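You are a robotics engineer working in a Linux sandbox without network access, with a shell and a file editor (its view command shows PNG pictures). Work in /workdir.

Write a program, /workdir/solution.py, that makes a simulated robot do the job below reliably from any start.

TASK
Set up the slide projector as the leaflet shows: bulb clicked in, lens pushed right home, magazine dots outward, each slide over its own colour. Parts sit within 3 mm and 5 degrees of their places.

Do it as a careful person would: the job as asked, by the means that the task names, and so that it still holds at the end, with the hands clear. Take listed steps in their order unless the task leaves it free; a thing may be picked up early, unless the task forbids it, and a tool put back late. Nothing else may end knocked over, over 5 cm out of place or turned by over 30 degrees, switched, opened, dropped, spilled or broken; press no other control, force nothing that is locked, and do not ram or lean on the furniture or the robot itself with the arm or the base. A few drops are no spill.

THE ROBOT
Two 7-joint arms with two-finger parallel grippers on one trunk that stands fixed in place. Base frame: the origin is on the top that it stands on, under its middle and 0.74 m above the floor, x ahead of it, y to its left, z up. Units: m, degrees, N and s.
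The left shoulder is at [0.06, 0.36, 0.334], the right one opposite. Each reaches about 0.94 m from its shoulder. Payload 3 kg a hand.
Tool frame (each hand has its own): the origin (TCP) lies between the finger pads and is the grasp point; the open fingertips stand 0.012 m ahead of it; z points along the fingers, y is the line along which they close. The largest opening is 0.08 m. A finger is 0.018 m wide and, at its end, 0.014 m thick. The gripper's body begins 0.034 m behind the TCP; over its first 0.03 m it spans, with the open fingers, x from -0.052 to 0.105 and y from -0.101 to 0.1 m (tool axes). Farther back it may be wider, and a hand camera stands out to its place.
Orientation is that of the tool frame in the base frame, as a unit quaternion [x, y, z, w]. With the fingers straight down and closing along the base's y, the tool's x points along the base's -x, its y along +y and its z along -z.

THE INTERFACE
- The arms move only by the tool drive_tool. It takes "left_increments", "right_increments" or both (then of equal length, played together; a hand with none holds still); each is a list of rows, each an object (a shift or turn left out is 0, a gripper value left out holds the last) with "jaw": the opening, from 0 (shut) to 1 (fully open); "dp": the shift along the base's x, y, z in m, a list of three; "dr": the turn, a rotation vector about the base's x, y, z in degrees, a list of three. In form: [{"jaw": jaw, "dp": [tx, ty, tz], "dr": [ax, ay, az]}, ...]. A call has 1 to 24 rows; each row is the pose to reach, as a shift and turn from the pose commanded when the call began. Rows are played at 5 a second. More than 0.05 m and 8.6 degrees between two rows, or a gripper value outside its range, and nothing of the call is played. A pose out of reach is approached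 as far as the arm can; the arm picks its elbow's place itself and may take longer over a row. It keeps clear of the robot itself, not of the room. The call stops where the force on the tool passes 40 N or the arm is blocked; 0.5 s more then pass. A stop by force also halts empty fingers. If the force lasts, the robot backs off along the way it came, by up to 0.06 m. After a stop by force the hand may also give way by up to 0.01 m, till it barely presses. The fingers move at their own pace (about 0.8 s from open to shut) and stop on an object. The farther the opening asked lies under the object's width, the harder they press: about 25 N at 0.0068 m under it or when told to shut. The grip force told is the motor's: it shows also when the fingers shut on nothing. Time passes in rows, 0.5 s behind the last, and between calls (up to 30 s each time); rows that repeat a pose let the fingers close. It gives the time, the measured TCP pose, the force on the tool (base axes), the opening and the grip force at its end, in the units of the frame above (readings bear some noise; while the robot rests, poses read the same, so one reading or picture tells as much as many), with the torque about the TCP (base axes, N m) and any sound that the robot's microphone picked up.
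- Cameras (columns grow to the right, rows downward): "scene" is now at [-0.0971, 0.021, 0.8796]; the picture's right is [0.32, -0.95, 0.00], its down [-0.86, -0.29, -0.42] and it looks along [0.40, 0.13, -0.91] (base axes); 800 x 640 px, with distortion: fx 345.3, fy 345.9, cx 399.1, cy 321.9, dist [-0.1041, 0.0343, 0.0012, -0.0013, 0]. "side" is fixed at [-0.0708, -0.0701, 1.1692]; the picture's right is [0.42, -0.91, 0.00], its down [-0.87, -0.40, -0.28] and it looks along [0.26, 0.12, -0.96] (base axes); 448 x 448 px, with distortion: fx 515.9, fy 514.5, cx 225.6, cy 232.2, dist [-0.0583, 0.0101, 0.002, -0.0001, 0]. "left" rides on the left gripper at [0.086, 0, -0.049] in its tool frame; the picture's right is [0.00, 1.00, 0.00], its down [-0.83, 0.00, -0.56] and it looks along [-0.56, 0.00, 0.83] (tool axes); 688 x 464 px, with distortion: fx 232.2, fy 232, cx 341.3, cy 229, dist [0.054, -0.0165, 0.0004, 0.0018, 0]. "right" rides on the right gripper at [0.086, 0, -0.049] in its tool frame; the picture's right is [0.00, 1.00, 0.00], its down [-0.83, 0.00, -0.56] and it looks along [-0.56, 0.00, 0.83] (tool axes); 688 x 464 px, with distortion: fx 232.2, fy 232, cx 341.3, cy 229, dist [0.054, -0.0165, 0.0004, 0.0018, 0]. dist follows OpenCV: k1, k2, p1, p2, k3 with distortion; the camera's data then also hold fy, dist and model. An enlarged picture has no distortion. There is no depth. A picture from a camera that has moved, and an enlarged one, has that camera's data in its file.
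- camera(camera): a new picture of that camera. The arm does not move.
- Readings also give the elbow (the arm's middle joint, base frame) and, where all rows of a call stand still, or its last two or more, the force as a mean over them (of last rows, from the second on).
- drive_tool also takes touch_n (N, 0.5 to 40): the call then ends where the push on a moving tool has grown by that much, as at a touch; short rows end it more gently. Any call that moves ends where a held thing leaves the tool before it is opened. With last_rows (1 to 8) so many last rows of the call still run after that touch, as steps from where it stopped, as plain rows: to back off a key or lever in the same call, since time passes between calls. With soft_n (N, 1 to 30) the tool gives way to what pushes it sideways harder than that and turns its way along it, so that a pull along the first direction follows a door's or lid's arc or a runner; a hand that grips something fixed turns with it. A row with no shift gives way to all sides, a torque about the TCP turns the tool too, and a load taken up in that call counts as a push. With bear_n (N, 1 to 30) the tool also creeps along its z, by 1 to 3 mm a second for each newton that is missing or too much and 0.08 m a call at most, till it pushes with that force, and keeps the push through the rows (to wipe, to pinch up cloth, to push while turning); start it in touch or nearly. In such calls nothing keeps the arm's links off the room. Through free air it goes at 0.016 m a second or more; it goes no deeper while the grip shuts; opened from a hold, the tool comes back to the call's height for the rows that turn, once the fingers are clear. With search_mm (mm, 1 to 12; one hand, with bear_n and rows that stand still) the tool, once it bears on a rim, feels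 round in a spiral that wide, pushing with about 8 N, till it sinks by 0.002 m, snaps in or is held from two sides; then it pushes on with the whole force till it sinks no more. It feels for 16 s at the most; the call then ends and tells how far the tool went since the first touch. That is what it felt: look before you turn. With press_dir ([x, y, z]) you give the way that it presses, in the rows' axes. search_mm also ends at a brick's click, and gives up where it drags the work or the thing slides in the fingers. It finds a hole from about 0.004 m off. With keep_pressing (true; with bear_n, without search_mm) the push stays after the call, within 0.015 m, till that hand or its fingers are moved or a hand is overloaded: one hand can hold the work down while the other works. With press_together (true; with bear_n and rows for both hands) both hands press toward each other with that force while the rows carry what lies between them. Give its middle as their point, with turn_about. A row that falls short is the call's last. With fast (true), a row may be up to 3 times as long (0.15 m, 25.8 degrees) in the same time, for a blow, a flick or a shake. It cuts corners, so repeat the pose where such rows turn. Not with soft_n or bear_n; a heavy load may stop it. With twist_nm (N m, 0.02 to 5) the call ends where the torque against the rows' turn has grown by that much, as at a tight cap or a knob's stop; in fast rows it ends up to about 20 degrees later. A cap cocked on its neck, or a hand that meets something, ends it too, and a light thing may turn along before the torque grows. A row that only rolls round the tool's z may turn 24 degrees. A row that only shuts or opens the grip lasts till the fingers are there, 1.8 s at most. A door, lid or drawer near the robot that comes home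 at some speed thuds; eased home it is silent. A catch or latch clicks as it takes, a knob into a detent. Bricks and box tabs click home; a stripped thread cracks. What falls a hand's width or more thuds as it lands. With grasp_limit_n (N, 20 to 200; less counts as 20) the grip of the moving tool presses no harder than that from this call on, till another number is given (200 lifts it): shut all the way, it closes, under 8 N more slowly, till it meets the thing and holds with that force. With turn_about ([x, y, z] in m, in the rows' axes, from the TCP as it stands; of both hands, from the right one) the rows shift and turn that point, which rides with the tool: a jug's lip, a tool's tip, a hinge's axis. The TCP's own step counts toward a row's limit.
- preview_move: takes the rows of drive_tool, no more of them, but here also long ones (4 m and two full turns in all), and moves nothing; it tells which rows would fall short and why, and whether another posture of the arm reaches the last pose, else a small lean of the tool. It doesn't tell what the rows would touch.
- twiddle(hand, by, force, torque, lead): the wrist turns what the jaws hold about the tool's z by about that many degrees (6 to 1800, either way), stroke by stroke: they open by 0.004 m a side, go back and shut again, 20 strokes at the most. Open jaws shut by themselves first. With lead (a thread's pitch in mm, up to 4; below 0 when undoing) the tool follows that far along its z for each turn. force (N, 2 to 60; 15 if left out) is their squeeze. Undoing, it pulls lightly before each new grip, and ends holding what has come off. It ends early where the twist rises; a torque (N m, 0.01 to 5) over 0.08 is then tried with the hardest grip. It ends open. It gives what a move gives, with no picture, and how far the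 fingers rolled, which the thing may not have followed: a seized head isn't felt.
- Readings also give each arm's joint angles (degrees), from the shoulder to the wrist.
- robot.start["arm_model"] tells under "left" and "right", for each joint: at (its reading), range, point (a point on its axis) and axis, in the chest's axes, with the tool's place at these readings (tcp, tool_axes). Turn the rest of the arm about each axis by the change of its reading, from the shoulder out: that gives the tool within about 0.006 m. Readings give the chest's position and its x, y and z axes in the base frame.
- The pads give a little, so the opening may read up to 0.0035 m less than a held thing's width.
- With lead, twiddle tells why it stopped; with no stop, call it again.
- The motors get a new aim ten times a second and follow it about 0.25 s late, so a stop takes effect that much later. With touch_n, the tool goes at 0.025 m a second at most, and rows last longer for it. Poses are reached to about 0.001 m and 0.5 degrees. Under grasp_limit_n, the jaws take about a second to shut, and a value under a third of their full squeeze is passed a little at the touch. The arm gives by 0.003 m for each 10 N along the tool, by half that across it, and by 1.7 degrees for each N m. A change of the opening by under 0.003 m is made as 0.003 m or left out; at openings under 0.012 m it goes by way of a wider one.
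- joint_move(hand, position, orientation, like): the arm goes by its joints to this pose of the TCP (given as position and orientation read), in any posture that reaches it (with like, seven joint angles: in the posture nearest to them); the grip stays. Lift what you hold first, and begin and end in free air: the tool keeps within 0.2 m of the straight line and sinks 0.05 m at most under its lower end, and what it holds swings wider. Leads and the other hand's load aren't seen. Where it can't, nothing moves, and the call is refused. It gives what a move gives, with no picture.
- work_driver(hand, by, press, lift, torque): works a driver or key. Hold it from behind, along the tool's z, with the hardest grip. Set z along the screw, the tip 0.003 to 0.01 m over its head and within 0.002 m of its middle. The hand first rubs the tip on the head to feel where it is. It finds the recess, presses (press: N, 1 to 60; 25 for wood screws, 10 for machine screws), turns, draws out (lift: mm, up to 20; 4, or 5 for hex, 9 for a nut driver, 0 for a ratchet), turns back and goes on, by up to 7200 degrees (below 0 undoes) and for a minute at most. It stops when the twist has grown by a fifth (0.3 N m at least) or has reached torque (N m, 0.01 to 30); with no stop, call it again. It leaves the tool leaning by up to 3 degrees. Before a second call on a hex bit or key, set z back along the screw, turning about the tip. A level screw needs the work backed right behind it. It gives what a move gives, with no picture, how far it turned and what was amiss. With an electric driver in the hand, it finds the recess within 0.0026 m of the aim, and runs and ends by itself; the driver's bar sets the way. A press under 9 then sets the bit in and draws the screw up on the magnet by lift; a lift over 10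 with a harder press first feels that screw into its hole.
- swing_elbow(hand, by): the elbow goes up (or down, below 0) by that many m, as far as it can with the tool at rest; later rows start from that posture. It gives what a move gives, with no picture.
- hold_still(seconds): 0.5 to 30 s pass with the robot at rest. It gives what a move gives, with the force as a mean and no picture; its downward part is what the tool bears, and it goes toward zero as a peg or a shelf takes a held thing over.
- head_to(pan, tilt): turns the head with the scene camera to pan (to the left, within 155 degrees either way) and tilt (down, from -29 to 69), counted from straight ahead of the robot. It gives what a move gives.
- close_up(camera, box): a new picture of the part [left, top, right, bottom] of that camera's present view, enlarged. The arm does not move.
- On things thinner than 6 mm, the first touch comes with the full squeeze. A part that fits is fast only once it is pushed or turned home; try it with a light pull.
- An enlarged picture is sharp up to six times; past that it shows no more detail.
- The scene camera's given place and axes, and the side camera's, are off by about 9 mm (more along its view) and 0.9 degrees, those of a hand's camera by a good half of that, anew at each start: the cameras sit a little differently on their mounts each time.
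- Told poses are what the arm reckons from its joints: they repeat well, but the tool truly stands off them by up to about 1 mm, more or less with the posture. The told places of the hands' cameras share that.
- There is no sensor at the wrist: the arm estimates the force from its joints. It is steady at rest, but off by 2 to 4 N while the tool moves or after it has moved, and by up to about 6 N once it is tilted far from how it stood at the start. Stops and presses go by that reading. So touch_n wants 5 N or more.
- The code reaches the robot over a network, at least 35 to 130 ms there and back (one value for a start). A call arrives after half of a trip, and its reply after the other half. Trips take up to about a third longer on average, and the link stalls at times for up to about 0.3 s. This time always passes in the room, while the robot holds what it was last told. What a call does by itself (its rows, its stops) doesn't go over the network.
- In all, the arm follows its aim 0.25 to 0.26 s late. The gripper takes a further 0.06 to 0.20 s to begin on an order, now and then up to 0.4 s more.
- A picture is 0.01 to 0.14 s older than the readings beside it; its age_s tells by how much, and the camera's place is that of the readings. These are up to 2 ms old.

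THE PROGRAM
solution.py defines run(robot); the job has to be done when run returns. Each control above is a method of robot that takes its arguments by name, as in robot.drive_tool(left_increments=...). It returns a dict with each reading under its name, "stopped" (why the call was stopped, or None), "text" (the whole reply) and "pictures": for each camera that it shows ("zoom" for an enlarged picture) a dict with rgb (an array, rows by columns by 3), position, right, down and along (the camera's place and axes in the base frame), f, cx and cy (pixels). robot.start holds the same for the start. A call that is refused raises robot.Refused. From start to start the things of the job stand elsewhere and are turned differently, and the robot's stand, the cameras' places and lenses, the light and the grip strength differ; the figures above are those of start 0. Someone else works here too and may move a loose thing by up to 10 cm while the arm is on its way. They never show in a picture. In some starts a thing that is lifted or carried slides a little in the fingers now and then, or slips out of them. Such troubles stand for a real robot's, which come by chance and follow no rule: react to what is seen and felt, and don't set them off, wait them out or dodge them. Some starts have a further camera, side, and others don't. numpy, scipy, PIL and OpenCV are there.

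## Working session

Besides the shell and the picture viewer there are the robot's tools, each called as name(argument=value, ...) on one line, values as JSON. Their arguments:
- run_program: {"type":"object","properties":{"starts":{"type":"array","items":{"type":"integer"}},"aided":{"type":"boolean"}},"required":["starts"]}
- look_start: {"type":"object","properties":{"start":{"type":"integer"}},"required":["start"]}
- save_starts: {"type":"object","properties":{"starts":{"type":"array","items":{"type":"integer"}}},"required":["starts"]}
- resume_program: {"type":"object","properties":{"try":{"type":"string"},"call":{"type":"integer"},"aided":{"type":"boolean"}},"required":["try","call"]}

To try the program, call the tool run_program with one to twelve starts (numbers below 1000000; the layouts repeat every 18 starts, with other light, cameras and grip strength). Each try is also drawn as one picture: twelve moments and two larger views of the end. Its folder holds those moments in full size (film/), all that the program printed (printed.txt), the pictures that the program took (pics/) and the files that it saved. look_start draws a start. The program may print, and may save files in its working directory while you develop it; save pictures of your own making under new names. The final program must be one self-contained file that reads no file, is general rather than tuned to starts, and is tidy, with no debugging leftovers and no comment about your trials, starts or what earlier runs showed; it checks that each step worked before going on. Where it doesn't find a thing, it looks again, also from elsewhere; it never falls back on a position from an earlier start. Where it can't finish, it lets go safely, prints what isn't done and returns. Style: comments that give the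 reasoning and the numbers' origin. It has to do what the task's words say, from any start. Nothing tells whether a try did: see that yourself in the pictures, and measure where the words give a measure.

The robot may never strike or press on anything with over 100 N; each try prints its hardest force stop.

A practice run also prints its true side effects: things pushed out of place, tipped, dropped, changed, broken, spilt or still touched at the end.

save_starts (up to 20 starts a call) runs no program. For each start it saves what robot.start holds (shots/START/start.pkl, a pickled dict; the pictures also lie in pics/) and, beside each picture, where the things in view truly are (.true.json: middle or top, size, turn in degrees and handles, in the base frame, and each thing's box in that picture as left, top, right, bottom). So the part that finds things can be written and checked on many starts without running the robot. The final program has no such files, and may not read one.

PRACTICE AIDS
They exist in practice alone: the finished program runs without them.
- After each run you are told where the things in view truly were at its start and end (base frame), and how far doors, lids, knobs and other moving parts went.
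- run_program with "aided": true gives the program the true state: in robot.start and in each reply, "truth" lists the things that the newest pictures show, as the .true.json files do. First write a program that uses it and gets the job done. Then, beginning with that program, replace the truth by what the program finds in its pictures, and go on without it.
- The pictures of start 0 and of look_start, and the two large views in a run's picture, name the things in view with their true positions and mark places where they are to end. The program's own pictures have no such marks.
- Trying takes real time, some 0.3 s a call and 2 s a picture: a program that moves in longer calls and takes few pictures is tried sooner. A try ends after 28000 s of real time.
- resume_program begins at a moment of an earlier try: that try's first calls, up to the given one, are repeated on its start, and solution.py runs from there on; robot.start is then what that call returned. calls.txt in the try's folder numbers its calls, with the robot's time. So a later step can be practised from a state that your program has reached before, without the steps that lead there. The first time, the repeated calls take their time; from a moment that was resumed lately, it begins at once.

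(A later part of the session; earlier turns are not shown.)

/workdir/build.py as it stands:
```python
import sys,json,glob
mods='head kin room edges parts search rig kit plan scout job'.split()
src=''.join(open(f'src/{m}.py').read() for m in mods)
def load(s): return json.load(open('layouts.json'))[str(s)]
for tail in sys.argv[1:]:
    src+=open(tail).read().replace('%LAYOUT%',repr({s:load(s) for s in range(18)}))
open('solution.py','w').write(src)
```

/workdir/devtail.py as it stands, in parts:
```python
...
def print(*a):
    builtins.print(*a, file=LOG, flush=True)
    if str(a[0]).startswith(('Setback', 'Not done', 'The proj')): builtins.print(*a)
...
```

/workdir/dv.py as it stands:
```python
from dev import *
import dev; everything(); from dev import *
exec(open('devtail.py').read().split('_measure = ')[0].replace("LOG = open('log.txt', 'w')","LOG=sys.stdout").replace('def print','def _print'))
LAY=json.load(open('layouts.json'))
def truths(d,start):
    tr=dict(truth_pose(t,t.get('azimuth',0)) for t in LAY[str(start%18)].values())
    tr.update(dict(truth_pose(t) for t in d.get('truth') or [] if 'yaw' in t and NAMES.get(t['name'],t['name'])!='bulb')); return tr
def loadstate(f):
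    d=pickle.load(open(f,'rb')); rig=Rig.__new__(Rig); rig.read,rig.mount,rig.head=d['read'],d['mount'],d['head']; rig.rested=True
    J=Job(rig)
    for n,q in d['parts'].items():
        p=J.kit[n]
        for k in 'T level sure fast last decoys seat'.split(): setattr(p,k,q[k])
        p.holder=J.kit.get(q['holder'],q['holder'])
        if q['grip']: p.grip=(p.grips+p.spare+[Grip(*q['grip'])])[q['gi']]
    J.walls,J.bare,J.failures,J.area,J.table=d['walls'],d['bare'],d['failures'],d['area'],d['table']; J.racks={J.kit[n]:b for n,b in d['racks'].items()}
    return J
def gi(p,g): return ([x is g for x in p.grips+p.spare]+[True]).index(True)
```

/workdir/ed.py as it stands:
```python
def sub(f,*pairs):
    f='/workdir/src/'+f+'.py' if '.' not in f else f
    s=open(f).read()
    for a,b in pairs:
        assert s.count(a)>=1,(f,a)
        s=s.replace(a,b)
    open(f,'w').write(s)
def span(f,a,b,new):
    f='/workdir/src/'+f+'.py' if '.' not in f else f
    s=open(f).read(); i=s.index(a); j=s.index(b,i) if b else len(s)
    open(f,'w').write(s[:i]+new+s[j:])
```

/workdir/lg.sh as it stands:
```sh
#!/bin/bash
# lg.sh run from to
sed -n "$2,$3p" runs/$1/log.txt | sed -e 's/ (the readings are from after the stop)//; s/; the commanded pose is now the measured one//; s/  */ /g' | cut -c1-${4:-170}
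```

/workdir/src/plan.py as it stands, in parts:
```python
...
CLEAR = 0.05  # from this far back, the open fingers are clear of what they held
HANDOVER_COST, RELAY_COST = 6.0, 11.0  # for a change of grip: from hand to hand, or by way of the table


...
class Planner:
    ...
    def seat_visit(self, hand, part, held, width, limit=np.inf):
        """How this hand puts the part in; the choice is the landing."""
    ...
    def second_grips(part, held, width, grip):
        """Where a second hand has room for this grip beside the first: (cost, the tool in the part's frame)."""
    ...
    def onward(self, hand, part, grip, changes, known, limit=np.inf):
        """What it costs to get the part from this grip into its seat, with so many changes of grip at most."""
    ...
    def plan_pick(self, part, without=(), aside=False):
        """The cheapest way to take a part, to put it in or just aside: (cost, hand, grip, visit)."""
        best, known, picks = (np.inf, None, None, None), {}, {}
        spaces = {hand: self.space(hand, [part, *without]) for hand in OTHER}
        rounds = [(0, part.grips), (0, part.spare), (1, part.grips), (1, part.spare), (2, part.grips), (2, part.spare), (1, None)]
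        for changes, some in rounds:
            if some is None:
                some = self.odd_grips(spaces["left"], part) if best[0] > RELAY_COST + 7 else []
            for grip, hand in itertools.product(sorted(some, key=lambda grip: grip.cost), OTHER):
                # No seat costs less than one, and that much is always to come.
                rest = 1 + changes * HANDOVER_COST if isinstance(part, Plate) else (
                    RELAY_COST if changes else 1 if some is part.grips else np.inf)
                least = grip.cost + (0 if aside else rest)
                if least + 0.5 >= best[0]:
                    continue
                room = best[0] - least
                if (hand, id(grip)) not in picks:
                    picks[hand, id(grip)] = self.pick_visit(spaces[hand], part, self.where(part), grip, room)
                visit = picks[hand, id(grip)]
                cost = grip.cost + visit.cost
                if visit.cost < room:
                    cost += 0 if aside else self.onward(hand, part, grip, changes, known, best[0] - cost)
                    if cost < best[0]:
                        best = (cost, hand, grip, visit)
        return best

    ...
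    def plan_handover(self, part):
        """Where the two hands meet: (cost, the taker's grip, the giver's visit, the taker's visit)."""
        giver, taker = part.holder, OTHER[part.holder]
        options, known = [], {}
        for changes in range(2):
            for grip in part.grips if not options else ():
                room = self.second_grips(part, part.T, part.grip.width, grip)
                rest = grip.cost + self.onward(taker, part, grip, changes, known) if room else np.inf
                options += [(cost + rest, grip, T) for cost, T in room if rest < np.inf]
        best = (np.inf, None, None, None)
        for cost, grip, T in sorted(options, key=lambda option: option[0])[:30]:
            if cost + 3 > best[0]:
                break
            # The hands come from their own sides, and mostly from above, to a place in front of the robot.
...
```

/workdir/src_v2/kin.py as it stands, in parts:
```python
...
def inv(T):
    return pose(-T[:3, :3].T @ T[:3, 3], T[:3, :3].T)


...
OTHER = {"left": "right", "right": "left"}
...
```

```bash
cd /workdir && ./lg.sh 032_start6 125 210 200; cat > t49.py <<'E'
from dv import *
import glob
J=loadstate(sorted(glob.glob('runs/032_start6/s*.pkl'))[-1]); p=J.kit['yellow slide']
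def d(g): return (g.T[:3,3]*1000).round(), g.T[:3,2].round(2), g.T[:3,0].round(2), round(g.cost,1)
for i,g in enumerate(p.grips): print(i,*d(g), [ (j,round(min(c for c,_ in r),1)) for j,h in enumerate(p.grips) for r in [J.second_grips(p,inv(g.T),g.width,h)] if r])
E
OMP_NUM_THREADS=1 python3 t49.py
```

```text
 survey -> leaflet [ 615 -171 1]; projector [ 309 -217 0] d0; red slide [ 270 -519 29] d1; blue slide [ 275 -557 29] d2; yellow slide [ 265 -448 29] d0; green slide [ 267 -483 29] d1; lamp block [259 
== install white slide t 436 real 353
 show_side white slide t 436 real 353
 f060_white_slide climb10 w0.706 found 0.88 share 0.93 moved [-0.2 0.5 5.7] [-0.2 4.7 0.2] vs truth [-0.4 -0.7 0.2]
 put_in white slide visit 6.0 [ 35. 22. 38. 120. -26. 44. 87.] t 452 real 366
 f061_magazine check_home found 0.80 share 0.93 moved [-0.1 -0. -0. ] [-0. 0. -0.] vs truth [-0.1 -0.3 0.6]
 f062_white_slide end True at -0.8 max 0.72 found 0.00 share 0.00 moved [0. 0. 0.] [0. 0. 0.] vs truth [-0.5 0.2 -0.1]
 f063_magazine check_home found 0.74 share 0.90 moved [-0.2 -0.1 -0. ] [-0. -0. -0.] vs truth [-0.3 -0.4 0.5]
 > drive_tool 478.6 stopped in row 9 (left hand): TOUCH
 push_home -> True off [ 0.3 0.3 -0.1] force [-1.6, -0.4, 2.0]
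 f064_magazine check_home found 0.75 share 0.92 moved [ 0.1 -0.1 -0.1] [ 0. -0. -0.1] vs truth [-0.2 -0.5 0.4]
 inspect white slide t 483 real 387
 f065_white_slide refine found 0.84 share 0.58 moved [ 0.6 0.8 -0.1] [ 0.6 0.3 -0.1] vs truth [0.4 0.3 0.3]
 plan_pick -> red slide 18 right grip w3 c2.0 visit 3.0 [-39. 41. 24. 118. -28. 100. 3.]
 plan_pick -> blue slide 16.7 right grip w3 c2.0 visit 1.9 [-19. 39. 1. 116. -23. 96. -10.]
 plan_pick -> yellow slide 33.7 right grip w3 c2.0 visit 2.7 [-12. 13. 2. 143. -12. 71. -6.]
 plan_pick -> green slide 15.9 right grip w3 c2.0 visit 3.4 [-23. 37. 10. 121. -19. 96. -1.]
== install green slide t 496 real 409
 plan_pick -> green slide 15.9 right grip w3 c2.0 visit 3.4 [-23. 37. 10. 121. -19. 96. -1.]
 f066_green_slide refine found 0.94 share 0.60 moved [ 0.9 -0.5 -0.3] [ 0.1 -0. 1.8] vs truth [-0.3 -0.4 -0.2]
 f067_red_slide refine found 0.97 share 0.60 moved [ 0.8 -0.9 -0.2] [-0. -0.1 0.9] vs truth [-0.1 -0.5 -0.2]
 grasp -> width 2.3
 hand_over green slide grip w3 c2.0 visit 3.4 [ 28. -16. 6. 138. 54. 59. 52.] visit 4.1 [ 48. -44. -3. 165. -24. 15. 5.] t 526 real 425
 f068_green_slide hand_over found 0.96 share 0.79 moved [-0.2 -0.2 1. ] [ 0.1 -0. -0.3] vs truth [-0.3 -0.5 0.9]
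 grasp -> width 2.3
 put_in green slide visit 1.9 [ 61. 27. 17. 108. -27. 46. 92.] t 548 real 438
 f069_magazine check_home found 0.77 share 0.87 moved [-0.1 0.2 -0.2] [-0. 0. 0.1] vs truth [-0.2 -0.3 0.3]
 f070_green_slide end True at -0.2 max 0.95 found 0.00 share 0.00 moved [ 0. -0. -0.] [0. 0. 0.] vs truth [-0.3 -0.1 0.9]
 f071_magazine check_home found 0.65 share 0.78 moved [0. 0. 0.1] [-0. 0. -0.] vs truth [-0.2 -0.3 0.4]
 > drive_tool 566.9 stopped in row 9 (left hand): TOUCH
 push_home -> True off [0.7 0.2 0.1] force [-0.4, -0.8, 1.8]
 f072_magazine check_home found 0.70 share 0.81 moved [ 0.3 0. -0.4] [ 0. 0. -0.1] vs truth [ 0.1 -0.3 0. ]
 inspect green slide t 571 real 454
 f073_green_slide refine found 0.91 share 0.58 moved [0.4 0.5 0.2] [-0.5 -0.4 -0.6] vs truth [ 1.2 -0.6 0.3]
 plan_pick -> red slide 17.5 right grip w3 c2.0 visit 2.5 [-39. 40. 24. 118. -29. 100. 3.]
 plan_pick -> blue slide 17.3 right grip w3 c2.0 visit 2.5 [-19. 39. 1. 116. -23. 96. -10.]
 plan_pick -> yellow slide inf None None None
== install blue slide t 585 real 473
 plan_pick -> blue slide 17.3 right grip w3 c2.0 visit 2.5 [-19. 39. 1. 116. -23. 96. -10.]
 f074_blue_slide refine found 0.93 share 0.60 moved [-0.7 1.9 0.1] [-0.1 -0. 0.3] vs truth [-0.7 -0.2 0. ]
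 grasp -> width 2.3
 hand_over blue slide grip w3 c2.0 visit 3.4 [ 28. -16. 6. 138. 54. 59. 52.] visit 4.1 [ 48. -44. -3. 165. -24. 15. 5.] t 611 real 486
 f075_blue_slide hand_over found 0.96 share 0.83 moved [-0.1 -0.4 0.9] [-0.2 -0.1 -0.3] vs truth [-0.4 0.5 0.7]
 grasp -> width 2.3
 put_in blue slide visit 4.3 [ 60. 20. 16. 118. -26. 41. 91.] t 632 real 499
 f076_magazine check_home found 0.83 share 0.81 moved [-0.2 0. 0.3] [0. 0. 0.] vs truth [-0.1 -0.2 0.3]
 f077_blue_slide end True at -0.4 max 1.17 found 0.00 share 0.00 moved [0. 0. 0.] [0. 0. 0.] vs truth [-0.5 -0.2 0.3]
 f078_magazine check_home found 0.63 share 0.77 moved [ 1. -0.3 -0. ] [ 0. 0. -0.1] vs truth [ 1. -0.5 0.2]
 > drive_tool 652.2 stopped in row 9 (left hand): TOUCH
 push_home -> True off [0.3 0.3 0.4] force [-0.8, -0.3, 0.4]
 f079_magazine check_home found 0.71 share 0.77 moved [-0.2 -0.2 0.2] [ 0. -0. -0.] vs truth [-0.3 -0.7 0.4]
 inspect blue slide t 656 real 515
 f080_blue_slide refine found 0.83 share 0.60 moved [ 0.8 -0.1 0.2] [ 1. 0.5 -0.3] vs truth [-0.5 0.2 0.6]
 plan_pick -> red slide 16.2 right grip w3 c2.0 visit 1.2 [-39. 40. 24. 118. -29. 100. 3.]
 plan_pick -> yellow slide inf None None None
== install red slide t 669 real 526
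 plan_pick -> red slide 16.2 right grip w3 c2.0 visit 1.2 [-39. 40. 24. 118. -29. 100. 3.]
 f081_red_slide refine found 0.95 share 0.60 moved [-0.1 0.1 0. ] [-0. 0. -0.] vs truth [-0.2 -0.4 -0.2]
 grasp -> width 2.3
 hand_over red slide grip w3 c2.0 visit 3.3 [ 45. -15. -12. 139. 59. 57. 96.] visit 1.6 [ 25. -20. -4. 139. 55. 69. -85.] t 692 real 537
 > unlike [-9. 0. 9. -0. 0. 0. 0.]
 f082_red_slide hand_over found 0.93 share 0.82 moved [ 0.2 -0.6 1.2] [-0.5 -0. 0.1] vs truth [ 0.1 -0.2 0.2]
 grasp -> width 2.3
 put_in red slide visit 6.1 [105. 16. -30. 129. -29. 33. 97.] t 717 real 552
 > unlike [-19. -0. 19. -0. -1. 0. 1.]
 f083_magazine check_home found 0.81 share 0.72 moved [-0. 0.1 0.1] [-0. 0. -0.1] vs truth [-0.3 -0.6 0.5]
 f084_red_slide end True at -0.6 max 1.42 found 0.00 share 0.00 moved [0. 0. 0.] [0. 0. 0.] vs truth [-0.2 0.1 0. ]
 f085_magazine check_home found 0.59 share 0.63 moved [ 0.6 0. -0.2] [0. 0. 0.] vs truth [ 0.3 -0.6 0.2]
 > drive_tool 742.1 stopped in row 8 (left hand): TOUCH
 push_home -> True off [ 0.5 -0.4 0.4] force [0.1, -1.5, -0.1]
 f086_magazine check_home found 0.68 share 0.68 moved [0.3 0.1 0. ] [ 0. 0. -0.] vs truth [ 0.6 -0.5 0.3]
 inspect red slide t 746 real 570
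 f087_red_slide refine found 0.78 share 0.57 moved [-0.1 1. 0.2] [0.3 0. 0.1] vs truth [-0.2 0.4 0.4]
 plan_pick -> yellow slide inf None None None
== install yellow slide t 763 real 578
 plan_pick -> yellow slide inf None None None
 clear_way yellow slide t 763 real 580
Setback: no hand has room to take the yellow slide.
 recover t 763 real 580
 survey t 763 real 580
 overview -> True
 survey -> leaflet [ 615 -171 1]; projector [ 309 -217 0] d0; yellow slide [ 265 -448 29] d1; lamp block [259 145 0]
 plan_pick -> yellow slide inf None None None
== install yellow slide t 772 real 590
 plan_pick -> yellow slide inf None None None
 clear_way yellow slide t 772 real 592
0 [ 0.  0. 22.] [ 0.  0. -1.] [0. 1. 0.] 0.0 [(20, 0.0), (21, 0.0)]
1 [ 0. -1. 22.] [ 0.    0.26 -0.97] [0.   0.97 0.26] 0.1 [(20, 0.0), (21, 0.0)]
2 [ 0.  1. 22.] [ 0.   -0.26 -0.97] [ 0.    0.97 -0.26] 0.1 [(20, 0.0), (21, 0.0)]
3 [ 0. -1. 22.] [ 0.    0.5  -0.87] [0.   0.87 0.5 ] 0.6 [(20, 0.0), (21, 0.0)]
4 [ 0.  1. 22.] [ 0.   -0.5  -0.87] [ 0.    0.87 -0.5 ] 0.6 [(20, 0.0), (21, 0.0)]
5 [ 0.  0. 22.] [ 0.  0. -1.] [ 0. -1.  0.] 0.0 [(20, 0.0), (21, 0.0)]
6 [ 0.  1. 22.] [ 0.   -0.26 -0.97] [ 0.   -0.97  0.26] 0.1 [(20, 0.0), (21, 0.0)]
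7 [ 0. -1. 22.] [ 0.    0.26 -0.97] [ 0.   -0.97 -0.26] 0.1 [(20, 0.0), (21, 0.0)]
8 [ 0.  1. 22.] [ 0.   -0.5  -0.87] [ 0.   -0.87  0.5 ] 0.6 [(20, 0.0), (21, 0.0)]
9 [ 0. -1. 22.] [ 0.    0.5  -0.87] [ 0.   -0.87 -0.5 ] 0.6 [(20, 0.0), (21, 0.0)]
10 [ 0.  0. 18.] [ 0.  0. -1.] [-1.  0.  0.] 6.0 [(20, 0.0), (21, 0.0)]
11 [ 1.  0. 18.] [-0.26  0.   -0.97] [-0.97  0.    0.26] 6.1 [(20, 0.0), (21, 0.0)]
12 [-1.  0. 18.] [ 0.26  0.   -0.97] [-0.97  0.   -0.26] 6.1 [(20, 0.0), (21, 0.0)]
13 [ 1.  0. 18.] [-0.5   0.   -0.87] [-0.87  0.    0.5 ] 6.6 [(20, 0.0), (21, 0.0)]
14 [-1.  0. 18.] [ 0.5   0.   -0.87] [-0.87  0.   -0.5 ] 6.6 [(20, 0.0), (21, 0.0)]
15 [ 0.  0. 18.] [ 0.  0. -1.] [1. 0. 0.] 6.0 [(20, 0.0), (21, 0.0)]
16 [-1.  0. 18.] [ 0.26  0.   -0.97] [0.97 0.   0.26] 6.1 [(20, 0.0), (21, 0.0)]
17 [ 1.  0. 18.] [-0.26  0.   -0.97] [ 0.97  0.   -0.26] 6.1 [(20, 0.0), (21, 0.0)]
18 [-1.  0. 18.] [ 0.5   0.   -0.87] [0.87 0.   0.5 ] 6.6 [(20, 0.0), (21, 0.0)]
19 [ 1.  0. 18.] [-0.5   0.   -0.87] [ 0.87  0.   -0.5 ] 6.6 [(20, 0.0), (21, 0.0)]
20 [  0.   0. -22.] [0. 0. 1.] [ 0. -1.  0.] 2.0 [(0, 0.0), (1, 0.0), (2, 0.0), (3, 0.0), (4, 0.0), (5, 0.0), (6, 0.0), (7, 0.0), (8, 0.0), (9, 0.0), (10, 0.0), (11, 0.0), (12, 0.0), (13, 0.0), (14, 0.0), (15, 0.0), (16, 0.0), (17, 0.0), (18, 0.0), (19, 0.0), (22, 0.0), (23, 0.0), (24, 0.0), (25, 0.0), (26, 0.0), (27, 0.0), (28, 0.0), (29, 0.0), (30, 0.0), (31, 0.0), (32, 0.0), (33, 0.0), (34, 0.0), (35, 0.0), (36, 0.0), (37, 0.0), (38, 0.0), (39, 0.0), (40, 0.0), (41, 0.0), (42, 0.0), (43, 0.0), (44, 0.0), (45, 0.0), (46, 0.0), (47, 0.0), (48, 0.0), (49, 0.0), (50, 0.0), (51, 0.0), (52, 0.0)]
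21 [  0.   0. -22.] [0. 0. 1.] [0. 1. 0.] 2.0 [(0, 0.0), (1, 0.0), (2, 0.0), (3, 0.0), (4, 0.0), (5, 0.0), (6, 0.0), (7, 0.0), (8, 0.0), (9, 0.0), (10, 0.0), (11, 0.0), (12, 0.0), (13, 0.0), (14, 0.0), (15, 0.0), (16, 0.0), (17, 0.0), (18, 0.0), (19, 0.0), (22, 0.0), (23, 0.0), (24, 0.0), (25, 0.0), (26, 0.0), (27, 0.0), (28, 0.0), (29, 0.0), (30, 0.0), (31, 0.0), (32, 0.0), (33, 0.0), (34, 0.0), (35, 0.0), (37, 0.0), (38, 0.0), (39, 0.0), (40, 0.0), (41, 0.0), (42, 0.0), (43, 0.0), (44, 0.0), (45, 0.0), (46, 0.0), (47, 0.0), (48, 0.0), (49, 0.0), (50, 0.0), (51, 0.0), (52, 0.0), (53, 0.0)]
22 [ 0. 18. 22.] [ 0.    0.21 -0.98] [0.   0.98 0.21] 2.0 [(20, 0.0), (21, 0.0)]
23 [ 0. 18. 22.] [ 0.    0.21 -0.98] [ 0.   -0.98 -0.21] 2.0 [(20, 0.0), (21, 0.0)]
24 [ 0. 19. 22.] [ 0.  0. -1.] [0. 1. 0.] 2.0 [(20, 0.0), (21, 0.0), (53, np.float64(0.6))]
25 [ 0. 19. 22.] [ 0.  0. -1.] [ 0. -1.  0.] 2.0 [(20, 0.0), (21, 0.0)]
26 [ 0. 20. 22.] [ 0.   -0.21 -0.98] [ 0.    0.98 -0.21] 2.0 [(20, 0.0), (21, 0.0), (51, np.float64(0.6)), (52, np.float64(0.2)), (53, np.float64(0.2))]
27 [ 0. 20. 22.] [ 0.   -0.21 -0.98] [ 0.   -0.98  0.21] 2.0 [(20, 0.0), (21, 0.0)]
28 [ 0. 20. 22.] [ 0.   -0.41 -0.91] [ 0.    0.91 -0.41] 2.0 [(20, 0.0), (21, 0.0), (49, np.float64(0.8)), (50, np.float64(0.2)), (51, np.float64(0.2)), (52, 0.0), (53, 0.0)]
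29 [ 0. 20. 22.] [ 0.   -0.41 -0.91] [ 0.   -0.91  0.41] 2.0 [(20, 0.0), (21, 0.0), (53, np.float64(0.0))]
30 [ 0. 21. 21.] [ 0.   -0.59 -0.81] [ 0.    0.81 -0.59] 2.0 [(20, 0.0), (21, 0.0), (47, np.float64(1.9)), (48, np.float64(0.3)), (49, np.float64(0.2)), (50, 0.0), (51, 0.0), (52, 0.0), (53, 0.0)]
31 [ 0. 21. 21.] [ 0.   -0.59 -0.81] [ 0.   -0.81  0.59] 2.0 [(20, 0.0), (21, 0.0), (49, np.float64(2.0)), (51, 0.0), (53, 0.0)]
32 [ 0. 21. 21.] [ 0.   -0.74 -0.67] [ 0.    0.67 -0.74] 2.0 [(20, 0.0), (21, 0.0), (45, np.float64(0.8)), (46, np.float64(2.0)), (47, np.float64(0.2)), (48, np.float64(0.3)), (49, np.float64(0.3)), (50, 0.0), (51, 0.0), (52, 0.0), (53, 0.0)]
33 [ 0. 21. 21.] [ 0.   -0.74 -0.67] [ 0.   -0.67  0.74] 2.0 [(20, 0.0), (21, 0.0), (47, np.float64(0.3)), (49, np.float64(0.3)), (51, 0.0), (52, np.float64(0.1)), (53, 0.0)]
34 [ 0. 22. 20.] [ 0.   -0.87 -0.5 ] [ 0.    0.5  -0.87] 2.0 [(20, 0.0), (21, 0.0), (43, np.float64(0.6)), (45, np.float64(0.2)), (46, 0.0), (47, 0.0), (48, 0.0), (49, 0.0), (50, np.float64(0.0)), (51, np.float64(0.0)), (52, 0.0), (53, 0.0)]
35 [ 0. 22. 20.] [ 0.   -0.87 -0.5 ] [ 0.   -0.5   0.87] 2.0 [(20, 0.0), (21, 0.0), (45, np.float64(0.2)), (47, 0.0), (49, 0.0), (50, np.float64(0.9)), (51, np.float64(0.0)), (52, 0.0), (53, 0.0)]
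36 [ 0. 22. 20.] [ 0.   -0.95 -0.31] [ 0.    0.31 -0.95] 2.0 [(20, 0.0), (41, np.float64(0.6)), (43, np.float64(0.2)), (44, np.float64(0.0)), (45, 0.0), (46, 0.0), (47, 0.0), (48, 0.0), (49, 0.0), (50, 0.0), (51, 0.0), (52, 0.0), (53, 0.0)]
37 [ 0. 22. 20.] [ 0.   -0.95 -0.31] [ 0.   -0.31  0.95] 2.0 [(20, 0.0), (21, 0.0), (43, np.float64(0.2)), (45, 0.0), (47, 0.0), (48, np.float64(0.1)), (49, 0.0), (50, 0.0), (51, 0.0), (52, 0.0), (53, 0.0)]
38 [  0. -18.  22.] [ 0.   -0.21 -0.98] [ 0.    0.98 -0.21] 2.0 [(20, 0.0), (21, 0.0)]
39 [  0. -18.  22.] [ 0.   -0.21 -0.98] [ 0.   -0.98  0.21] 2.0 [(20, 0.0), (21, 0.0)]
40 [  0. -19.  22.] [ 0.  0. -1.] [0. 1. 0.] 2.0 [(20, 0.0), (21, 0.0)]
41 [  0. -19.  22.] [ 0.  0. -1.] [ 0. -1.  0.] 2.0 [(20, 0.0), (21, 0.0), (36, np.float64(0.6))]
42 [  0. -20.  22.] [ 0.    0.21 -0.98] [0.   0.98 0.21] 2.0 [(20, 0.0), (21, 0.0)]
43 [  0. -20.  22.] [ 0.    0.21 -0.98] [ 0.   -0.98 -0.21] 2.0 [(20, 0.0), (21, 0.0), (34, np.float64(0.6)), (36, np.float64(0.2)), (37, np.float64(0.2))]
44 [  0. -20.  22.] [ 0.    0.41 -0.91] [0.   0.91 0.41] 2.0 [(20, 0.0), (21, 0.0), (36, np.float64(0.0))]
45 [  0. -20.  22.] [ 0.    0.41 -0.91] [ 0.   -0.91 -0.41] 2.0 [(20, 0.0), (21, 0.0), (32, np.float64(0.8)), (34, np.float64(0.2)), (35, np.float64(0.2)), (36, 0.0), (37, 0.0)]
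46 [  0. -21.  21.] [ 0.    0.59 -0.81] [0.   0.81 0.59] 2.0 [(20, 0.0), (21, 0.0), (32, np.float64(2.0)), (34, 0.0), (36, 0.0)]
47 [  0. -21.  21.] [ 0.    0.59 -0.81] [ 0.   -0.81 -0.59] 2.0 [(20, 0.0), (21, 0.0), (30, np.float64(1.9)), (32, np.float64(0.2)), (33, np.float64(0.3)), (34, 0.0), (35, 0.0), (36, 0.0), (37, 0.0)]
48 [  0. -21.  21.] [ 0.    0.74 -0.67] [0.   0.67 0.74] 2.0 [(20, 0.0), (21, 0.0), (30, np.float64(0.3)), (32, np.float64(0.3)), (34, 0.0), (36, 0.0), (37, np.float64(0.1))]
49 [  0. -21.  21.] [ 0.    0.74 -0.67] [ 0.   -0.67 -0.74] 2.0 [(20, 0.0), (21, 0.0), (28, np.float64(0.8)), (30, np.float64(0.2)), (31, np.float64(2.0)), (32, np.float64(0.3)), (33, np.float64(0.3)), (34, 0.0), (35, 0.0), (36, 0.0), (37, 0.0)]
50 [  0. -22.  20.] [ 0.    0.87 -0.5 ] [0.   0.5  0.87] 2.0 [(20, 0.0), (21, 0.0), (28, np.float64(0.2)), (30, 0.0), (32, 0.0), (34, np.float64(0.0)), (35, np.float64(0.9)), (36, 0.0), (37, 0.0)]
51 [  0. -22.  20.] [ 0.    0.87 -0.5 ] [ 0.   -0.5  -0.87] 2.0 [(20, 0.0), (21, 0.0), (26, np.float64(0.6)), (28, np.float64(0.2)), (30, 0.0), (31, 0.0), (32, 0.0), (33, 0.0), (34, np.float64(0.0)), (35, np.float64(0.0)), (36, 0.0), (37, 0.0)]
52 [  0. -22.  20.] [ 0.    0.95 -0.31] [0.   0.31 0.95] 2.0 [(20, 0.0), (21, 0.0), (26, np.float64(0.2)), (28, 0.0), (30, 0.0), (32, 0.0), (33, np.float64(0.1)), (34, 0.0), (35, 0.0), (36, 0.0), (37, 0.0)]
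53 [  0. -22.  20.] [ 0.    0.95 -0.31] [ 0.   -0.31 -0.95] 2.0 [(21, 0.0), (24, np.float64(0.6)), (26, np.float64(0.2)), (28, 0.0), (29, np.float64(0.0)), (30, 0.0), (31, 0.0), (32, 0.0), (33, 0.0), (34, 0.0), (35, 0.0), (36, 0.0), (37, 0.0)]
```

```bash
cd /workdir && cat > e1.py <<'E'
from ed import *
sub('plan',
("""        rounds = [(0, part.grips), (0, part.spare), (1, part.grips), (1, part.spare), (2, part.grips), (2, part.spare), (1, None)]
        for changes, some in rounds:
""","""        for changes, some in [*itertools.product(range(4), (part.grips, part.spare)), (1, None)]:
"""),
("""                    cost += 0 if aside else self.onward(hand, part, grip, changes, known, best[0] - cost)
""","""                    cost += 0 if aside else min(self.onward(hand, part, grip, changes, known, best[0] - cost), FLAT_COST)
"""),
("""HANDOVER_COST, RELAY_COST = 6.0, 11.0  # for a change of grip: from hand to hand, or by way of the table
""","""# For a change of grip: from hand to hand, by way of the table, and the same for a plate, which then lies flat.
HANDOVER_COST, RELAY_COST, FLAT_COST = 6.0, 11.0, 45.0
"""),
("""        for changes in range(2):
            for grip in part.grips if not options""","""        for changes in range(3):
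            for grip in part.grips if not options"""))
E
python3 e1.py && python3 build.py devtail.py && cat > t49.py <<'E'
from dv import *
import glob,time
J=loadstate(sorted(glob.glob('runs/032_start6/s*.pkl'))[-1]); p=J.kit['yellow slide']
t=time.time(); r=J.plan_pick(p); print(r[:2], [g is r[2] for g in p.grips].index(True), time.time()-t)
hand,grip=r[1],r[2]
for k in range(4):
    p.holder,p.T,p.grip=hand,inv(grip.T),grip
    v=J.seat_visit(hand,p,p.T,grip.width); print(hand,'seat',v.cost)
    if v.poses: break
    t=time.time(); c,grip,give,take=J.plan_handover(p); print(c,[g is grip for g in p.grips].index(True),time.time()-t); hand=OTHER[hand]
E
OMP_NUM_THREADS=1 python3 t49.py; cat dv.py | head -40; grep -n "" runs/032_start6/calls.txt | sed -n '1,3p'; grep -n " 76[0-9]\.\| 75[0-9]\." runs/032_start6/calls.txt | cut -c1-100 | head
```

```text
(np.float64(30.319150886365122), 'right') 33 3.5892159938812256
right seat inf
24.850068398366048 49 1.8636095523834229
left seat inf
19.665570232145196 34 1.208519458770752
right seat inf
10.079144374995805 43 0.19101333618164062
left seat 4.621986280474383
from dev import *
import dev; everything(); from dev import *
exec(open('devtail.py').read().split('_measure = ')[0].replace("LOG = open('log.txt', 'w')","LOG=sys.stdout").replace('def print','def _print'))
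LAY=json.load(open('layouts.json'))
def truths(d,start):
    tr=dict(truth_pose(t,t.get('azimuth',0)) for t in LAY[str(start%18)].values())
    tr.update(dict(truth_pose(t) for t in d.get('truth') or [] if 'yaw' in t and NAMES.get(t['name'],t['name'])!='bulb')); return tr
def loadstate(f):
    d=pickle.load(open(f,'rb')); rig=Rig.__new__(Rig); rig.read,rig.mount,rig.head=d['read'],d['mount'],d['head']; rig.rested=True
    J=Job(rig)
    for n,q in d['parts'].items():
        p=J.kit[n]
        for k in 'T level sure fast last decoys seat'.split(): setattr(p,k,q[k])
        p.holder=J.kit.get(q['holder'],q['holder'])
        if q['grip']: p.grip=(p.grips+p.spare+[Grip(*q['grip'])])[q['gi']]
    J.walls,J.bare,J.failures,J.area,J.table=d['walls'],d['bare'],d['failures'],d['area'],d['table']; J.racks={J.kit[n]:b for n,b in d['racks'].items()}
    return J
def gi(p,g): return ([x is g for x in p.grips+p.spare]+[True]).index(True)
1:1 1.9 s joint_move
2:2 3.9 s joint_move
3:3 5.7 s joint_move
494:494 751.8 s joint_move
495:495 754.4 s joint_move
496:496 756.8 s joint_move
497:497 759.2 s joint_move
498:498 761.5 s drive_tool
499:499 762.7 s hold_still
500:500 762.8 s close_up
501:501 763.1 s close_up
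502:502 768.7 s joint_move
```

run_program(starts=[6,54,57,75,88,107], aided=true)

```text
start 6: the program ran to its end; ended at 966 s after 630 calls; force stops 0; side effects: none; picture: runs/033_start6/film.png
truly, at the start (base frame, m): slide projector middle [0.309, -0.217, 0.059], turned -93.0 degrees; condenser lens middle [0.18, 0.016, 0.03], turned -108.0 degrees; heat filter middle [0.167, -0.026, 0.03], turned -108.0 degrees; lamp house cover middle [0.373, 0.08, 0.048], turned 81.0 degrees; projection lens middle [0.5, -0.444, 0.023], turned 91.0 degrees; slide magazine middle [0.448, -0.571, 0.014], turned 59.0 degrees; red slide middle [0.271, -0.519, 0.029], turned -85.0 degrees; white slide middle [0.261, -0.412, 0.029], turned -85.0 degrees; blue slide middle [0.275, -0.555, 0.029], turned -85.0 degrees; yellow slide middle [0.265, -0.448, 0.029], turned -85.0 degrees; green slide middle [0.268, -0.483, 0.029], turned -85.0 degrees; projector bulb middle [0.111, 0.185, 0.014], turned -165.0 degrees; leaflet middle [0.611, -0.172, 0.133], turned -88.0 degrees; lens cradle middle [0.425, -0.425, 0.008], turned -90.0 degrees; slide rack middle [0.268, -0.483, 0.009], turned -85.0 degrees
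truly, at the end (base frame, m): slide projector middle [0.309, -0.217, 0.059], turned -93.0 degrees; condenser lens middle [0.353, -0.164, 0.084], turned -92.0 degrees; heat filter middle [0.352, -0.201, 0.084], turned -92.0 degrees; lamp house cover middle [0.354, -0.164, 0.098], turned 88.0 degrees; projection lens middle [0.347, -0.293, 0.083], turned -93.0 degrees; slide magazine middle [0.254, -0.213, 0.064], turned -93.0 degrees; red slide middle [0.257, -0.169, 0.079], turned -93.0 degrees; white slide middle [0.256, -0.192, 0.079], turned -93.0 degrees; blue slide middle [0.255, -0.213, 0.079], turned -93.0 degrees; yellow slide middle [0.253, -0.235, 0.079], turned -93.0 degrees; green slide middle [0.253, -0.257, 0.079], turned -93.0 degrees; projector bulb middle [0.355, -0.126, 0.088], turned 51.0 degrees; slide rack middle [0.268, -0.482, 0.009], turned -85.0 degrees; lens cradle middle [0.425, -0.425, 0.008], turned -90.0 degrees
Setback: the green slide seems to have slipped.
Setback: the blue slide has slipped out.
Setback: the right arm didn't get there: stopped (right hand): the held thing left the tool; the commanded pose is now the measured one.
The projector is set up.

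start 54: the program ran to its end; ended at 781 s after 507 calls; force stops 0; side effects: none; picture: runs/033_start54/film.png
truly, at the start (base frame, m): slide projector middle [0.215, 0.152, 0.059], turned -6.0 degrees; condenser lens middle [0.21, 0.4, 0.03], turned -82.0 degrees; heat filter middle [0.216, 0.356, 0.03], turned -82.0 degrees; lamp house cover middle [0.343, 0.424, 0.048], turned -12.0 degrees; projection lens middle [0.347, -0.053, 0.028], turned -145.0 degrees; slide magazine middle [0.382, -0.212, 0.014], turned 105.0 degrees; red slide middle [0.189, -0.155, 0.029], turned -62.0 degrees; white slide middle [0.138, -0.06, 0.029], turned -62.0 degrees; blue slide middle [0.206, -0.187, 0.029], turned -62.0 degrees; yellow slide middle [0.155, -0.092, 0.029], turned -62.0 degrees; green slide middle [0.172, -0.124, 0.029], turned -62.0 degrees; projector bulb middle [0.315, 0.535, 0.014], turned 85.0 degrees; lamp block middle [0.21, 0.495, 0.01], turned -90.0 degrees; glass rack middle [0.213, 0.378, 0.01], turned -82.0 degrees
truly, at the end (base frame, m): slide projector middle [0.226, 0.16, 0.059], turned -7.0 degrees; condenser lens middle [0.178, 0.207, 0.084], turned 173.0 degrees; heat filter middle [0.214, 0.203, 0.084], turned -7.0 degrees; lamp house cover middle [0.177, 0.208, 0.098], turned 173.0 degrees; projection lens middle [0.306, 0.192, 0.083], turned -6.0 degrees; slide magazine middle [0.219, 0.105, 0.064], turned -7.0 degrees; red slide middle [0.176, 0.11, 0.079], turned -7.0 degrees; white slide middle [0.197, 0.108, 0.079], turned -7.0 degrees; blue slide middle [0.219, 0.105, 0.079], turned -7.0 degrees; yellow slide middle [0.241, 0.103, 0.079], turned -7.0 degrees; green slide middle [0.263, 0.1,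 0.079], turned -7.0 degrees; projector bulb middle [0.139, 0.213, 0.088], turned -56.0 degrees; lamp block middle [0.21, 0.495, 0.01], turned -90.0 degrees
Setback: the projector isn't where it was.
The projector is set up.

start 57: the program ran to its end; ended at 1084 s after 686 calls; force stops 0; side effects: none; picture: runs/033_start57/film.png
truly, at the start (base frame, m): slide projector middle [0.331, 0.11, 0.059], turned -107.0 degrees; condenser lens middle [0.188, 0.349, 0.03], turned -57.0 degrees; heat filter middle [0.211, 0.312, 0.03], turned -57.0 degrees; lamp house cover middle [0.44, 0.365, 0.048], turned 116.0 degrees; projection lens middle [0.363, -0.119, 0.028], turned 176.0 degrees; slide magazine middle [0.466, -0.329, 0.014], turned 71.0 degrees; red slide middle [0.209, -0.178, 0.029], turned -120.0 degrees; white slide middle [0.263, -0.084, 0.029], turned -120.0 degrees; blue slide middle [0.191, -0.209, 0.029], turned -120.0 degrees; yellow slide middle [0.245, -0.115, 0.029], turned -120.0 degrees; green slide middle [0.227, -0.147, 0.029], turned -120.0 degrees; projector bulb middle [0.336, 0.467, 0.014], turned -13.0 degrees; leaflet middle [0.641, 0.078, 0.133], turned -94.0 degrees
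truly, at the end (base frame, m): slide projector middle [0.331, 0.11, 0.059], turned -107.0 degrees; condenser lens middle [0.387, 0.149, 0.084], turned -107.0 degrees; heat filter middle [0.377, 0.115, 0.084], turned -107.0 degrees; lamp house cover middle [0.387, 0.151, 0.098], turned 73.0 degrees; projection lens middle [0.349, 0.026, 0.083], turned -108.0 degrees; slide magazine middle [0.279, 0.126, 0.064], turned -107.0 degrees; red slide middle [0.292, 0.168, 0.079], turned -108.0 degrees; white slide middle [0.287, 0.147, 0.079], turned -107.0 degrees; blue slide middle [0.28, 0.126, 0.079], turned -108.0 degrees; yellow slide middle [0.273, 0.106, 0.079], turned -107.0 degrees; green slide middle [0.266, 0.084, 0.079], turned -108.0 degrees; projector bulb middle [0.399, 0.187, 0.088], turned 34.0 degrees; lamp block middle [0.271, 0.46, 0.01], turned -121.0 degrees
Setback: the white slide seems to have slipped.
Setback: the red slide seems to have slipped.
Setback: the left hand didn't get there: stopped in row 8 (left hand): the held thing left the tool; the commanded pose is now the measured one.
Setback: something is in the way of the fingers at the blue slide.
Setback: no hand has room to take the blue slide.
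Setback: no hand has room to take the blue slide.
Setback: the fingers missed the blue slide.
Setback: no hand has room to take the blue slide.
The projector is set up.

start 75: the program ran to its end; ended at 952 s after 593 calls; force stops 0; side effects: none; picture: runs/033_start75/film.png
truly, at the start (base frame, m): slide projector middle [0.331, 0.11, 0.059], turned -107.0 degrees; condenser lens middle [0.188, 0.349, 0.03], turned -57.0 degrees; heat filter middle [0.211, 0.312, 0.03], turned -57.0 degrees; lamp house cover middle [0.44, 0.365, 0.048], turned 116.0 degrees; projection lens middle [0.363, -0.119, 0.028], turned 176.0 degrees; slide magazine middle [0.466, -0.329, 0.014], turned 71.0 degrees; red slide middle [0.209, -0.178, 0.029], turned -120.0 degrees; white slide middle [0.263, -0.084, 0.029], turned -120.0 degrees; blue slide middle [0.191, -0.209, 0.029], turned -120.0 degrees; yellow slide middle [0.245, -0.115, 0.029], turned -120.0 degrees; green slide middle [0.227, -0.147, 0.029], turned -120.0 degrees; projector bulb middle [0.336, 0.467, 0.014], turned -13.0 degrees; leaflet middle [0.641, 0.078, 0.133], turned -94.0 degrees; lamp block middle [0.271, 0.46, 0.01], turned -121.0 degrees
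truly, at the end (base frame, m): slide projector middle [0.331, 0.11, 0.059], turned -107.0 degrees; condenser lens middle [0.387, 0.149, 0.084], turned -107.0 degrees; heat filter middle [0.376, 0.115, 0.084], turned -107.0 degrees; lamp house cover middle [0.388, 0.15, 0.098], turned 73.0 degrees; projection lens middle [0.35, 0.026, 0.083], turned -107.0 degrees; slide magazine middle [0.279, 0.126, 0.064], turned -107.0 degrees; red slide middle [0.292, 0.168, 0.079], turned -107.0 degrees; white slide middle [0.287, 0.148, 0.079], turned -107.0 degrees; blue slide middle [0.279, 0.126, 0.079], turned -107.0 degrees; yellow slide middle [0.273, 0.105, 0.079], turned -107.0 degrees; green slide middle [0.267, 0.084, 0.079], turned -107.0 degrees; projector bulb middle [0.399, 0.187, 0.088], turned 34.0 degrees; lamp block middle [0.271, 0.46, 0.01], turned -121.0 degrees
Setback: the condenser seems to have slipped.
Setback: the condenser seems to have slipped.
Setback: the condenser seems to have slipped.
Setback: the condenser seems to have slipped.
Setback: the condenser seems to have slipped.
Setback: the fingers missed the cover.
The projector is set up.

start 88: the program ran to its end; ended at 903 s after 595 calls; force stops 0; side effects: none; picture: runs/033_start88/film.png
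truly, at the start (base frame, m): slide projector middle [0.301, 0.177, 0.059], turned -88.0 degrees; condenser lens middle [0.232, 0.393, 0.03], turned -106.0 degrees; heat filter middle [0.22, 0.351, 0.03], turned -106.0 degrees; lamp house cover middle [0.36, 0.434, 0.048], turned 100.0 degrees; projection lens middle [0.403, -0.007, 0.022], turned 100.0 degrees; slide magazine middle [0.302, -0.242, 0.014], turned 69.0 degrees; red slide middle [0.255, -0.097, 0.029], turned -114.0 degrees; white slide middle [0.3, 0.001, 0.029], turned -114.0 degrees; blue slide middle [0.241, -0.13, 0.029], turned -114.0 degrees; yellow slide middle [0.285, -0.032, 0.029], turned -114.0 degrees; green slide middle [0.27, -0.064, 0.029], turned -114.0 degrees; projector bulb middle [0.059, 0.484, 0.014], turned 71.0 degrees; leaflet middle [0.565, 0.153, 0.133], turned -87.0 degrees; lens cradle middle [0.374, -0.077, 0.008], turned -90.0 degrees; glass rack middle [0.226, 0.372, 0.01], turned -106.0 degrees
truly, at the end (base frame, m): slide projector middle [0.301, 0.177, 0.059], turned -88.0 degrees; condenser lens middle [0.341, 0.232, 0.084], turned -89.0 degrees; heat filter middle [0.342, 0.196, 0.084], turned -89.0 degrees; lamp house cover middle [0.341, 0.232, 0.098], turned 92.0 degrees; projection lens middle [0.344, 0.103, 0.083], turned -88.0 degrees; slide magazine middle [0.246, 0.175, 0.064], turned -89.0 degrees; red slide middle [0.245, 0.219, 0.079], turned -88.0 degrees; white slide middle [0.246, 0.197, 0.079], turned -88.0 degrees; blue slide middle [0.246, 0.175, 0.079], turned -88.0 degrees; yellow slide middle [0.247, 0.153, 0.079], turned -88.0 degrees; green slide middle [0.248, 0.131, 0.079], turned -88.0 degrees; projector bulb middle [0.34, 0.271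, 0.088], turned -98.0 degrees; lamp block middle [0.21, 0.495, 0.01], turned -90.0 degrees
Setback: the right arm would come too near the robot.
The projector is set up.

start 107: the program ran to its end; ended at 865 s after 546 calls; force stops 0; side effects: none; picture: runs/033_start107/film.png
truly, at the start (base frame, m): slide projector middle [0.3, 0.009, 0.059], turned 175.0 degrees; condenser lens middle [0.322, 0.255, 0.03], turned -107.0 degrees; heat filter middle [0.309, 0.213, 0.03], turned -107.0 degrees; lamp house cover middle [0.502, 0.288, 0.048], turned -150.0 degrees; projection lens middle [0.369, -0.178, 0.023], turned -94.0 degrees; slide magazine middle [0.462, -0.397, 0.014], turned 171.0 degrees; red slide middle [0.224, -0.318, 0.029], turned -124.0 degrees; white slide middle [0.285, -0.229, 0.029], turned -124.0 degrees; blue slide middle [0.204, -0.348, 0.029], turned -124.0 degrees; yellow slide middle [0.264, -0.259, 0.029], turned -124.0 degrees; green slide middle [0.244, -0.289, 0.029], turned -124.0 degrees; projector bulb middle [0.079, 0.202, 0.014], turned 110.0 degrees; lens cradle middle [0.425, -0.225, 0.008], turned -90.0 degrees; leaflet middle [0.598, -0.052, 0.133], turned -83.0 degrees; slide rack middle [0.244, -0.289, 0.009], turned -124.0 degrees; glass rack middle [0.316, 0.234, 0.01], turned -107.0 degrees
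truly, at the end (base frame, m): slide projector middle [0.3, 0.009, 0.059], turned 175.0 degrees; condenser lens middle [0.35, -0.038, 0.084], turned 175.0 degrees; heat filter middle [0.314, -0.035, 0.084], turned 175.0 degrees; lamp house cover middle [0.351, -0.038, 0.098], turned 175.0 degrees; projection lens middle [0.222, -0.027, 0.083], turned 175.0 degrees; slide magazine middle [0.306, 0.063, 0.064], turned 175.0 degrees; red slide middle [0.349, 0.06, 0.079], turned 175.0 degrees; white slide middle [0.328, 0.06, 0.079], turned 175.0 degrees; blue slide middle [0.306, 0.064, 0.079], turned -4.0 degrees; yellow slide middle [0.284, 0.065, 0.079], turned 175.0 degrees; green slide middle [0.262, 0.067, 0.079], turned 175.0 degrees; projector bulb middle [0.389, -0.041, 0.088], turned -45.0 degrees
Setback: the left arm finds no way.
Setback: something is in the way of the fingers at the lens.
Setback: something is in the way of the fingers at the lens.
Setback: the green slide seems to have slipped.
The projector is set up.
```

```bash
cd /workdir && grep -n "Setback" runs/033_start54/log.txt runs/033_start75/log.txt runs/033_start107/log.txt runs/033_start57/log.txt | cut -c1-120; n=$(grep -n Setback runs/033_start54/log.txt | head -1 | cut -d: -f1); ./lg.sh 033_start54 $((n-22)) $((n+6)) 200
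```

```text
runs/033_start54/log.txt:56:Setback: the projector isn't where it was.
runs/033_start75/log.txt:45:Setback: the condenser seems to have slipped.
runs/033_start75/log.txt:57:Setback: the condenser seems to have slipped.
runs/033_start75/log.txt:69:Setback: the condenser seems to have slipped.
runs/033_start75/log.txt:81:Setback: the condenser seems to have slipped.
runs/033_start75/log.txt:93:Setback: the condenser seems to have slipped.
runs/033_start75/log.txt:129:Setback: the fingers missed the cover.
runs/033_start107/log.txt:11:Setback: the left arm finds no way.
runs/033_start107/log.txt:91:Setback: something is in the way of the fingers at the lens.
runs/033_start107/log.txt:102:Setback: something is in the way of the fingers at the lens.
runs/033_start107/log.txt:202:Setback: the green slide seems to have slipped.
runs/033_start57/log.txt:144:Setback: the white slide seems to have slipped.
runs/033_start57/log.txt:190:Setback: the red slide seems to have slipped.
runs/033_start57/log.txt:226:Setback: the left hand didn't get there: stopped in row 8 (left hand): the held thing left 
runs/033_start57/log.txt:245:Setback: something is in the way of the fingers at the blue slide.
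runs/033_start57/log.txt:260:Setback: no hand has room to take the blue slide.
runs/033_start57/log.txt:272:Setback: no hand has room to take the blue slide.
runs/033_start57/log.txt:291:Setback: the fingers missed the blue slide.
runs/033_start57/log.txt:307:Setback: no hand has room to take the blue slide.
 f013_bulb put_in found 0.62 share 0.94 moved [-0.1 -0.4 1.1] [-0.4 0. 0. ] vs truth [ 0.1 -0.7 0.7]
== install condenser t 120 real 122
 plan_pick -> condenser inf None None None
 clear_way condenser t 120 real 122
 plan_pick -> condenser 14.3 left grip w10 c4.0 visit 1.7 [ 1. 30. -7. 134. -2. 88. -4.]
 plan_pick -> cover 2.46 left grip w14 c1.1 visit 1.4 [-25. -4. 20. 150. -9. 63. -12.]
 plan_pick -> cover 2.46 left grip w14 c1.1 visit 1.4 [-25. -4. 20. 150. -9. 63. -12.]
 f014_cover refine found 0.94 share 0.89 moved [-0.2 -0.6 -0.4] [-0.4 0.2 0.2] vs truth [ 0. -0. -0.3]
 grasp -> width 13.9
 f015_cover check_hold found 0.92 share 0.65 moved [ 0. -0.1 0.4] [0. 0. 0.1] vs truth [ 0.4 -0.1 -0.4]
 set_down cover t 137 real 132
 > drive_tool 151.8 stopped in row 9 (left hand): TOUCH
 f016_cover refine found 0.89 share 0.88 moved [-0.3 0.5 -0.3] [-0. -0. 0.4] vs truth [ 0.7 0.5 -0.3]
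 plan_pick -> condenser 15.9 left grip w10 c4.0 visit 2.4 [ 1. 30. -7. 134. -2. 88. -4.]
 f017_condenser refine found 0.74 share 0.62 moved [ 0.4 -2.4 -0.1] [ 0. -0. 6.5] vs truth [ 0.4 0.2 -0. ]
 plan_pick -> condenser 13.7 left grip w10 c4.0 visit 1.0 [ -1. 30. -8. 133. 0. 89. -4.]
 f018_condenser refine found 0.80 share 0.80 moved [ 0.1 0. -0.3] [-0.1 -0. -0. ] vs truth [ 0.5 0.2 -0.3]
 f019_heat_filter refine found 0.87 share 0.63 moved [ 0.4 -0.3 0.1] [-0.1 0. -0.6] vs truth [ 0.5 0.7 -0. ]
 grasp -> width 9.6
 put_in condenser visit 8.8 [ 59. 8. 19. 148. -19. 96. -5.] t 181 real 156
 > unlike [-16. -0. 16. 0. 0. -0. -1.]
 f020_projector check_home found 0.14 share 0.31 moved [ 1.7 -0.8 -0.3] [-0. -0. 0.1] vs truth [-9.1 -8.5 -0.1]
Setback: the projector isn't where it was.
 recover t 187 real 161
 survey t 187 real 161
 overview -> True
 f021_projector confirm found 0.21 share 0.97 moved [ 3. 6.1 -0.1] [-0.2 0. 0.5] vs truth [-7.7 -1.6 0.1]
 f022_projector climb5 w0.192 found 0.51 share 0.98 moved [-1.8 1.7 -0.1] [0.1 0. 0. ] vs truth [-0.1 -0.6 -0.1]
 survey -> leaflet [596 53 0]; projector [226 159 0] d1; cover [ 540 -300 0] d1; magazine [ 381 -212 0] d1; lens [347 -54 25] d3; red slide [ 190 -157 29] d2; blue slide [ 206 -188 29] d1; yellow slid
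```

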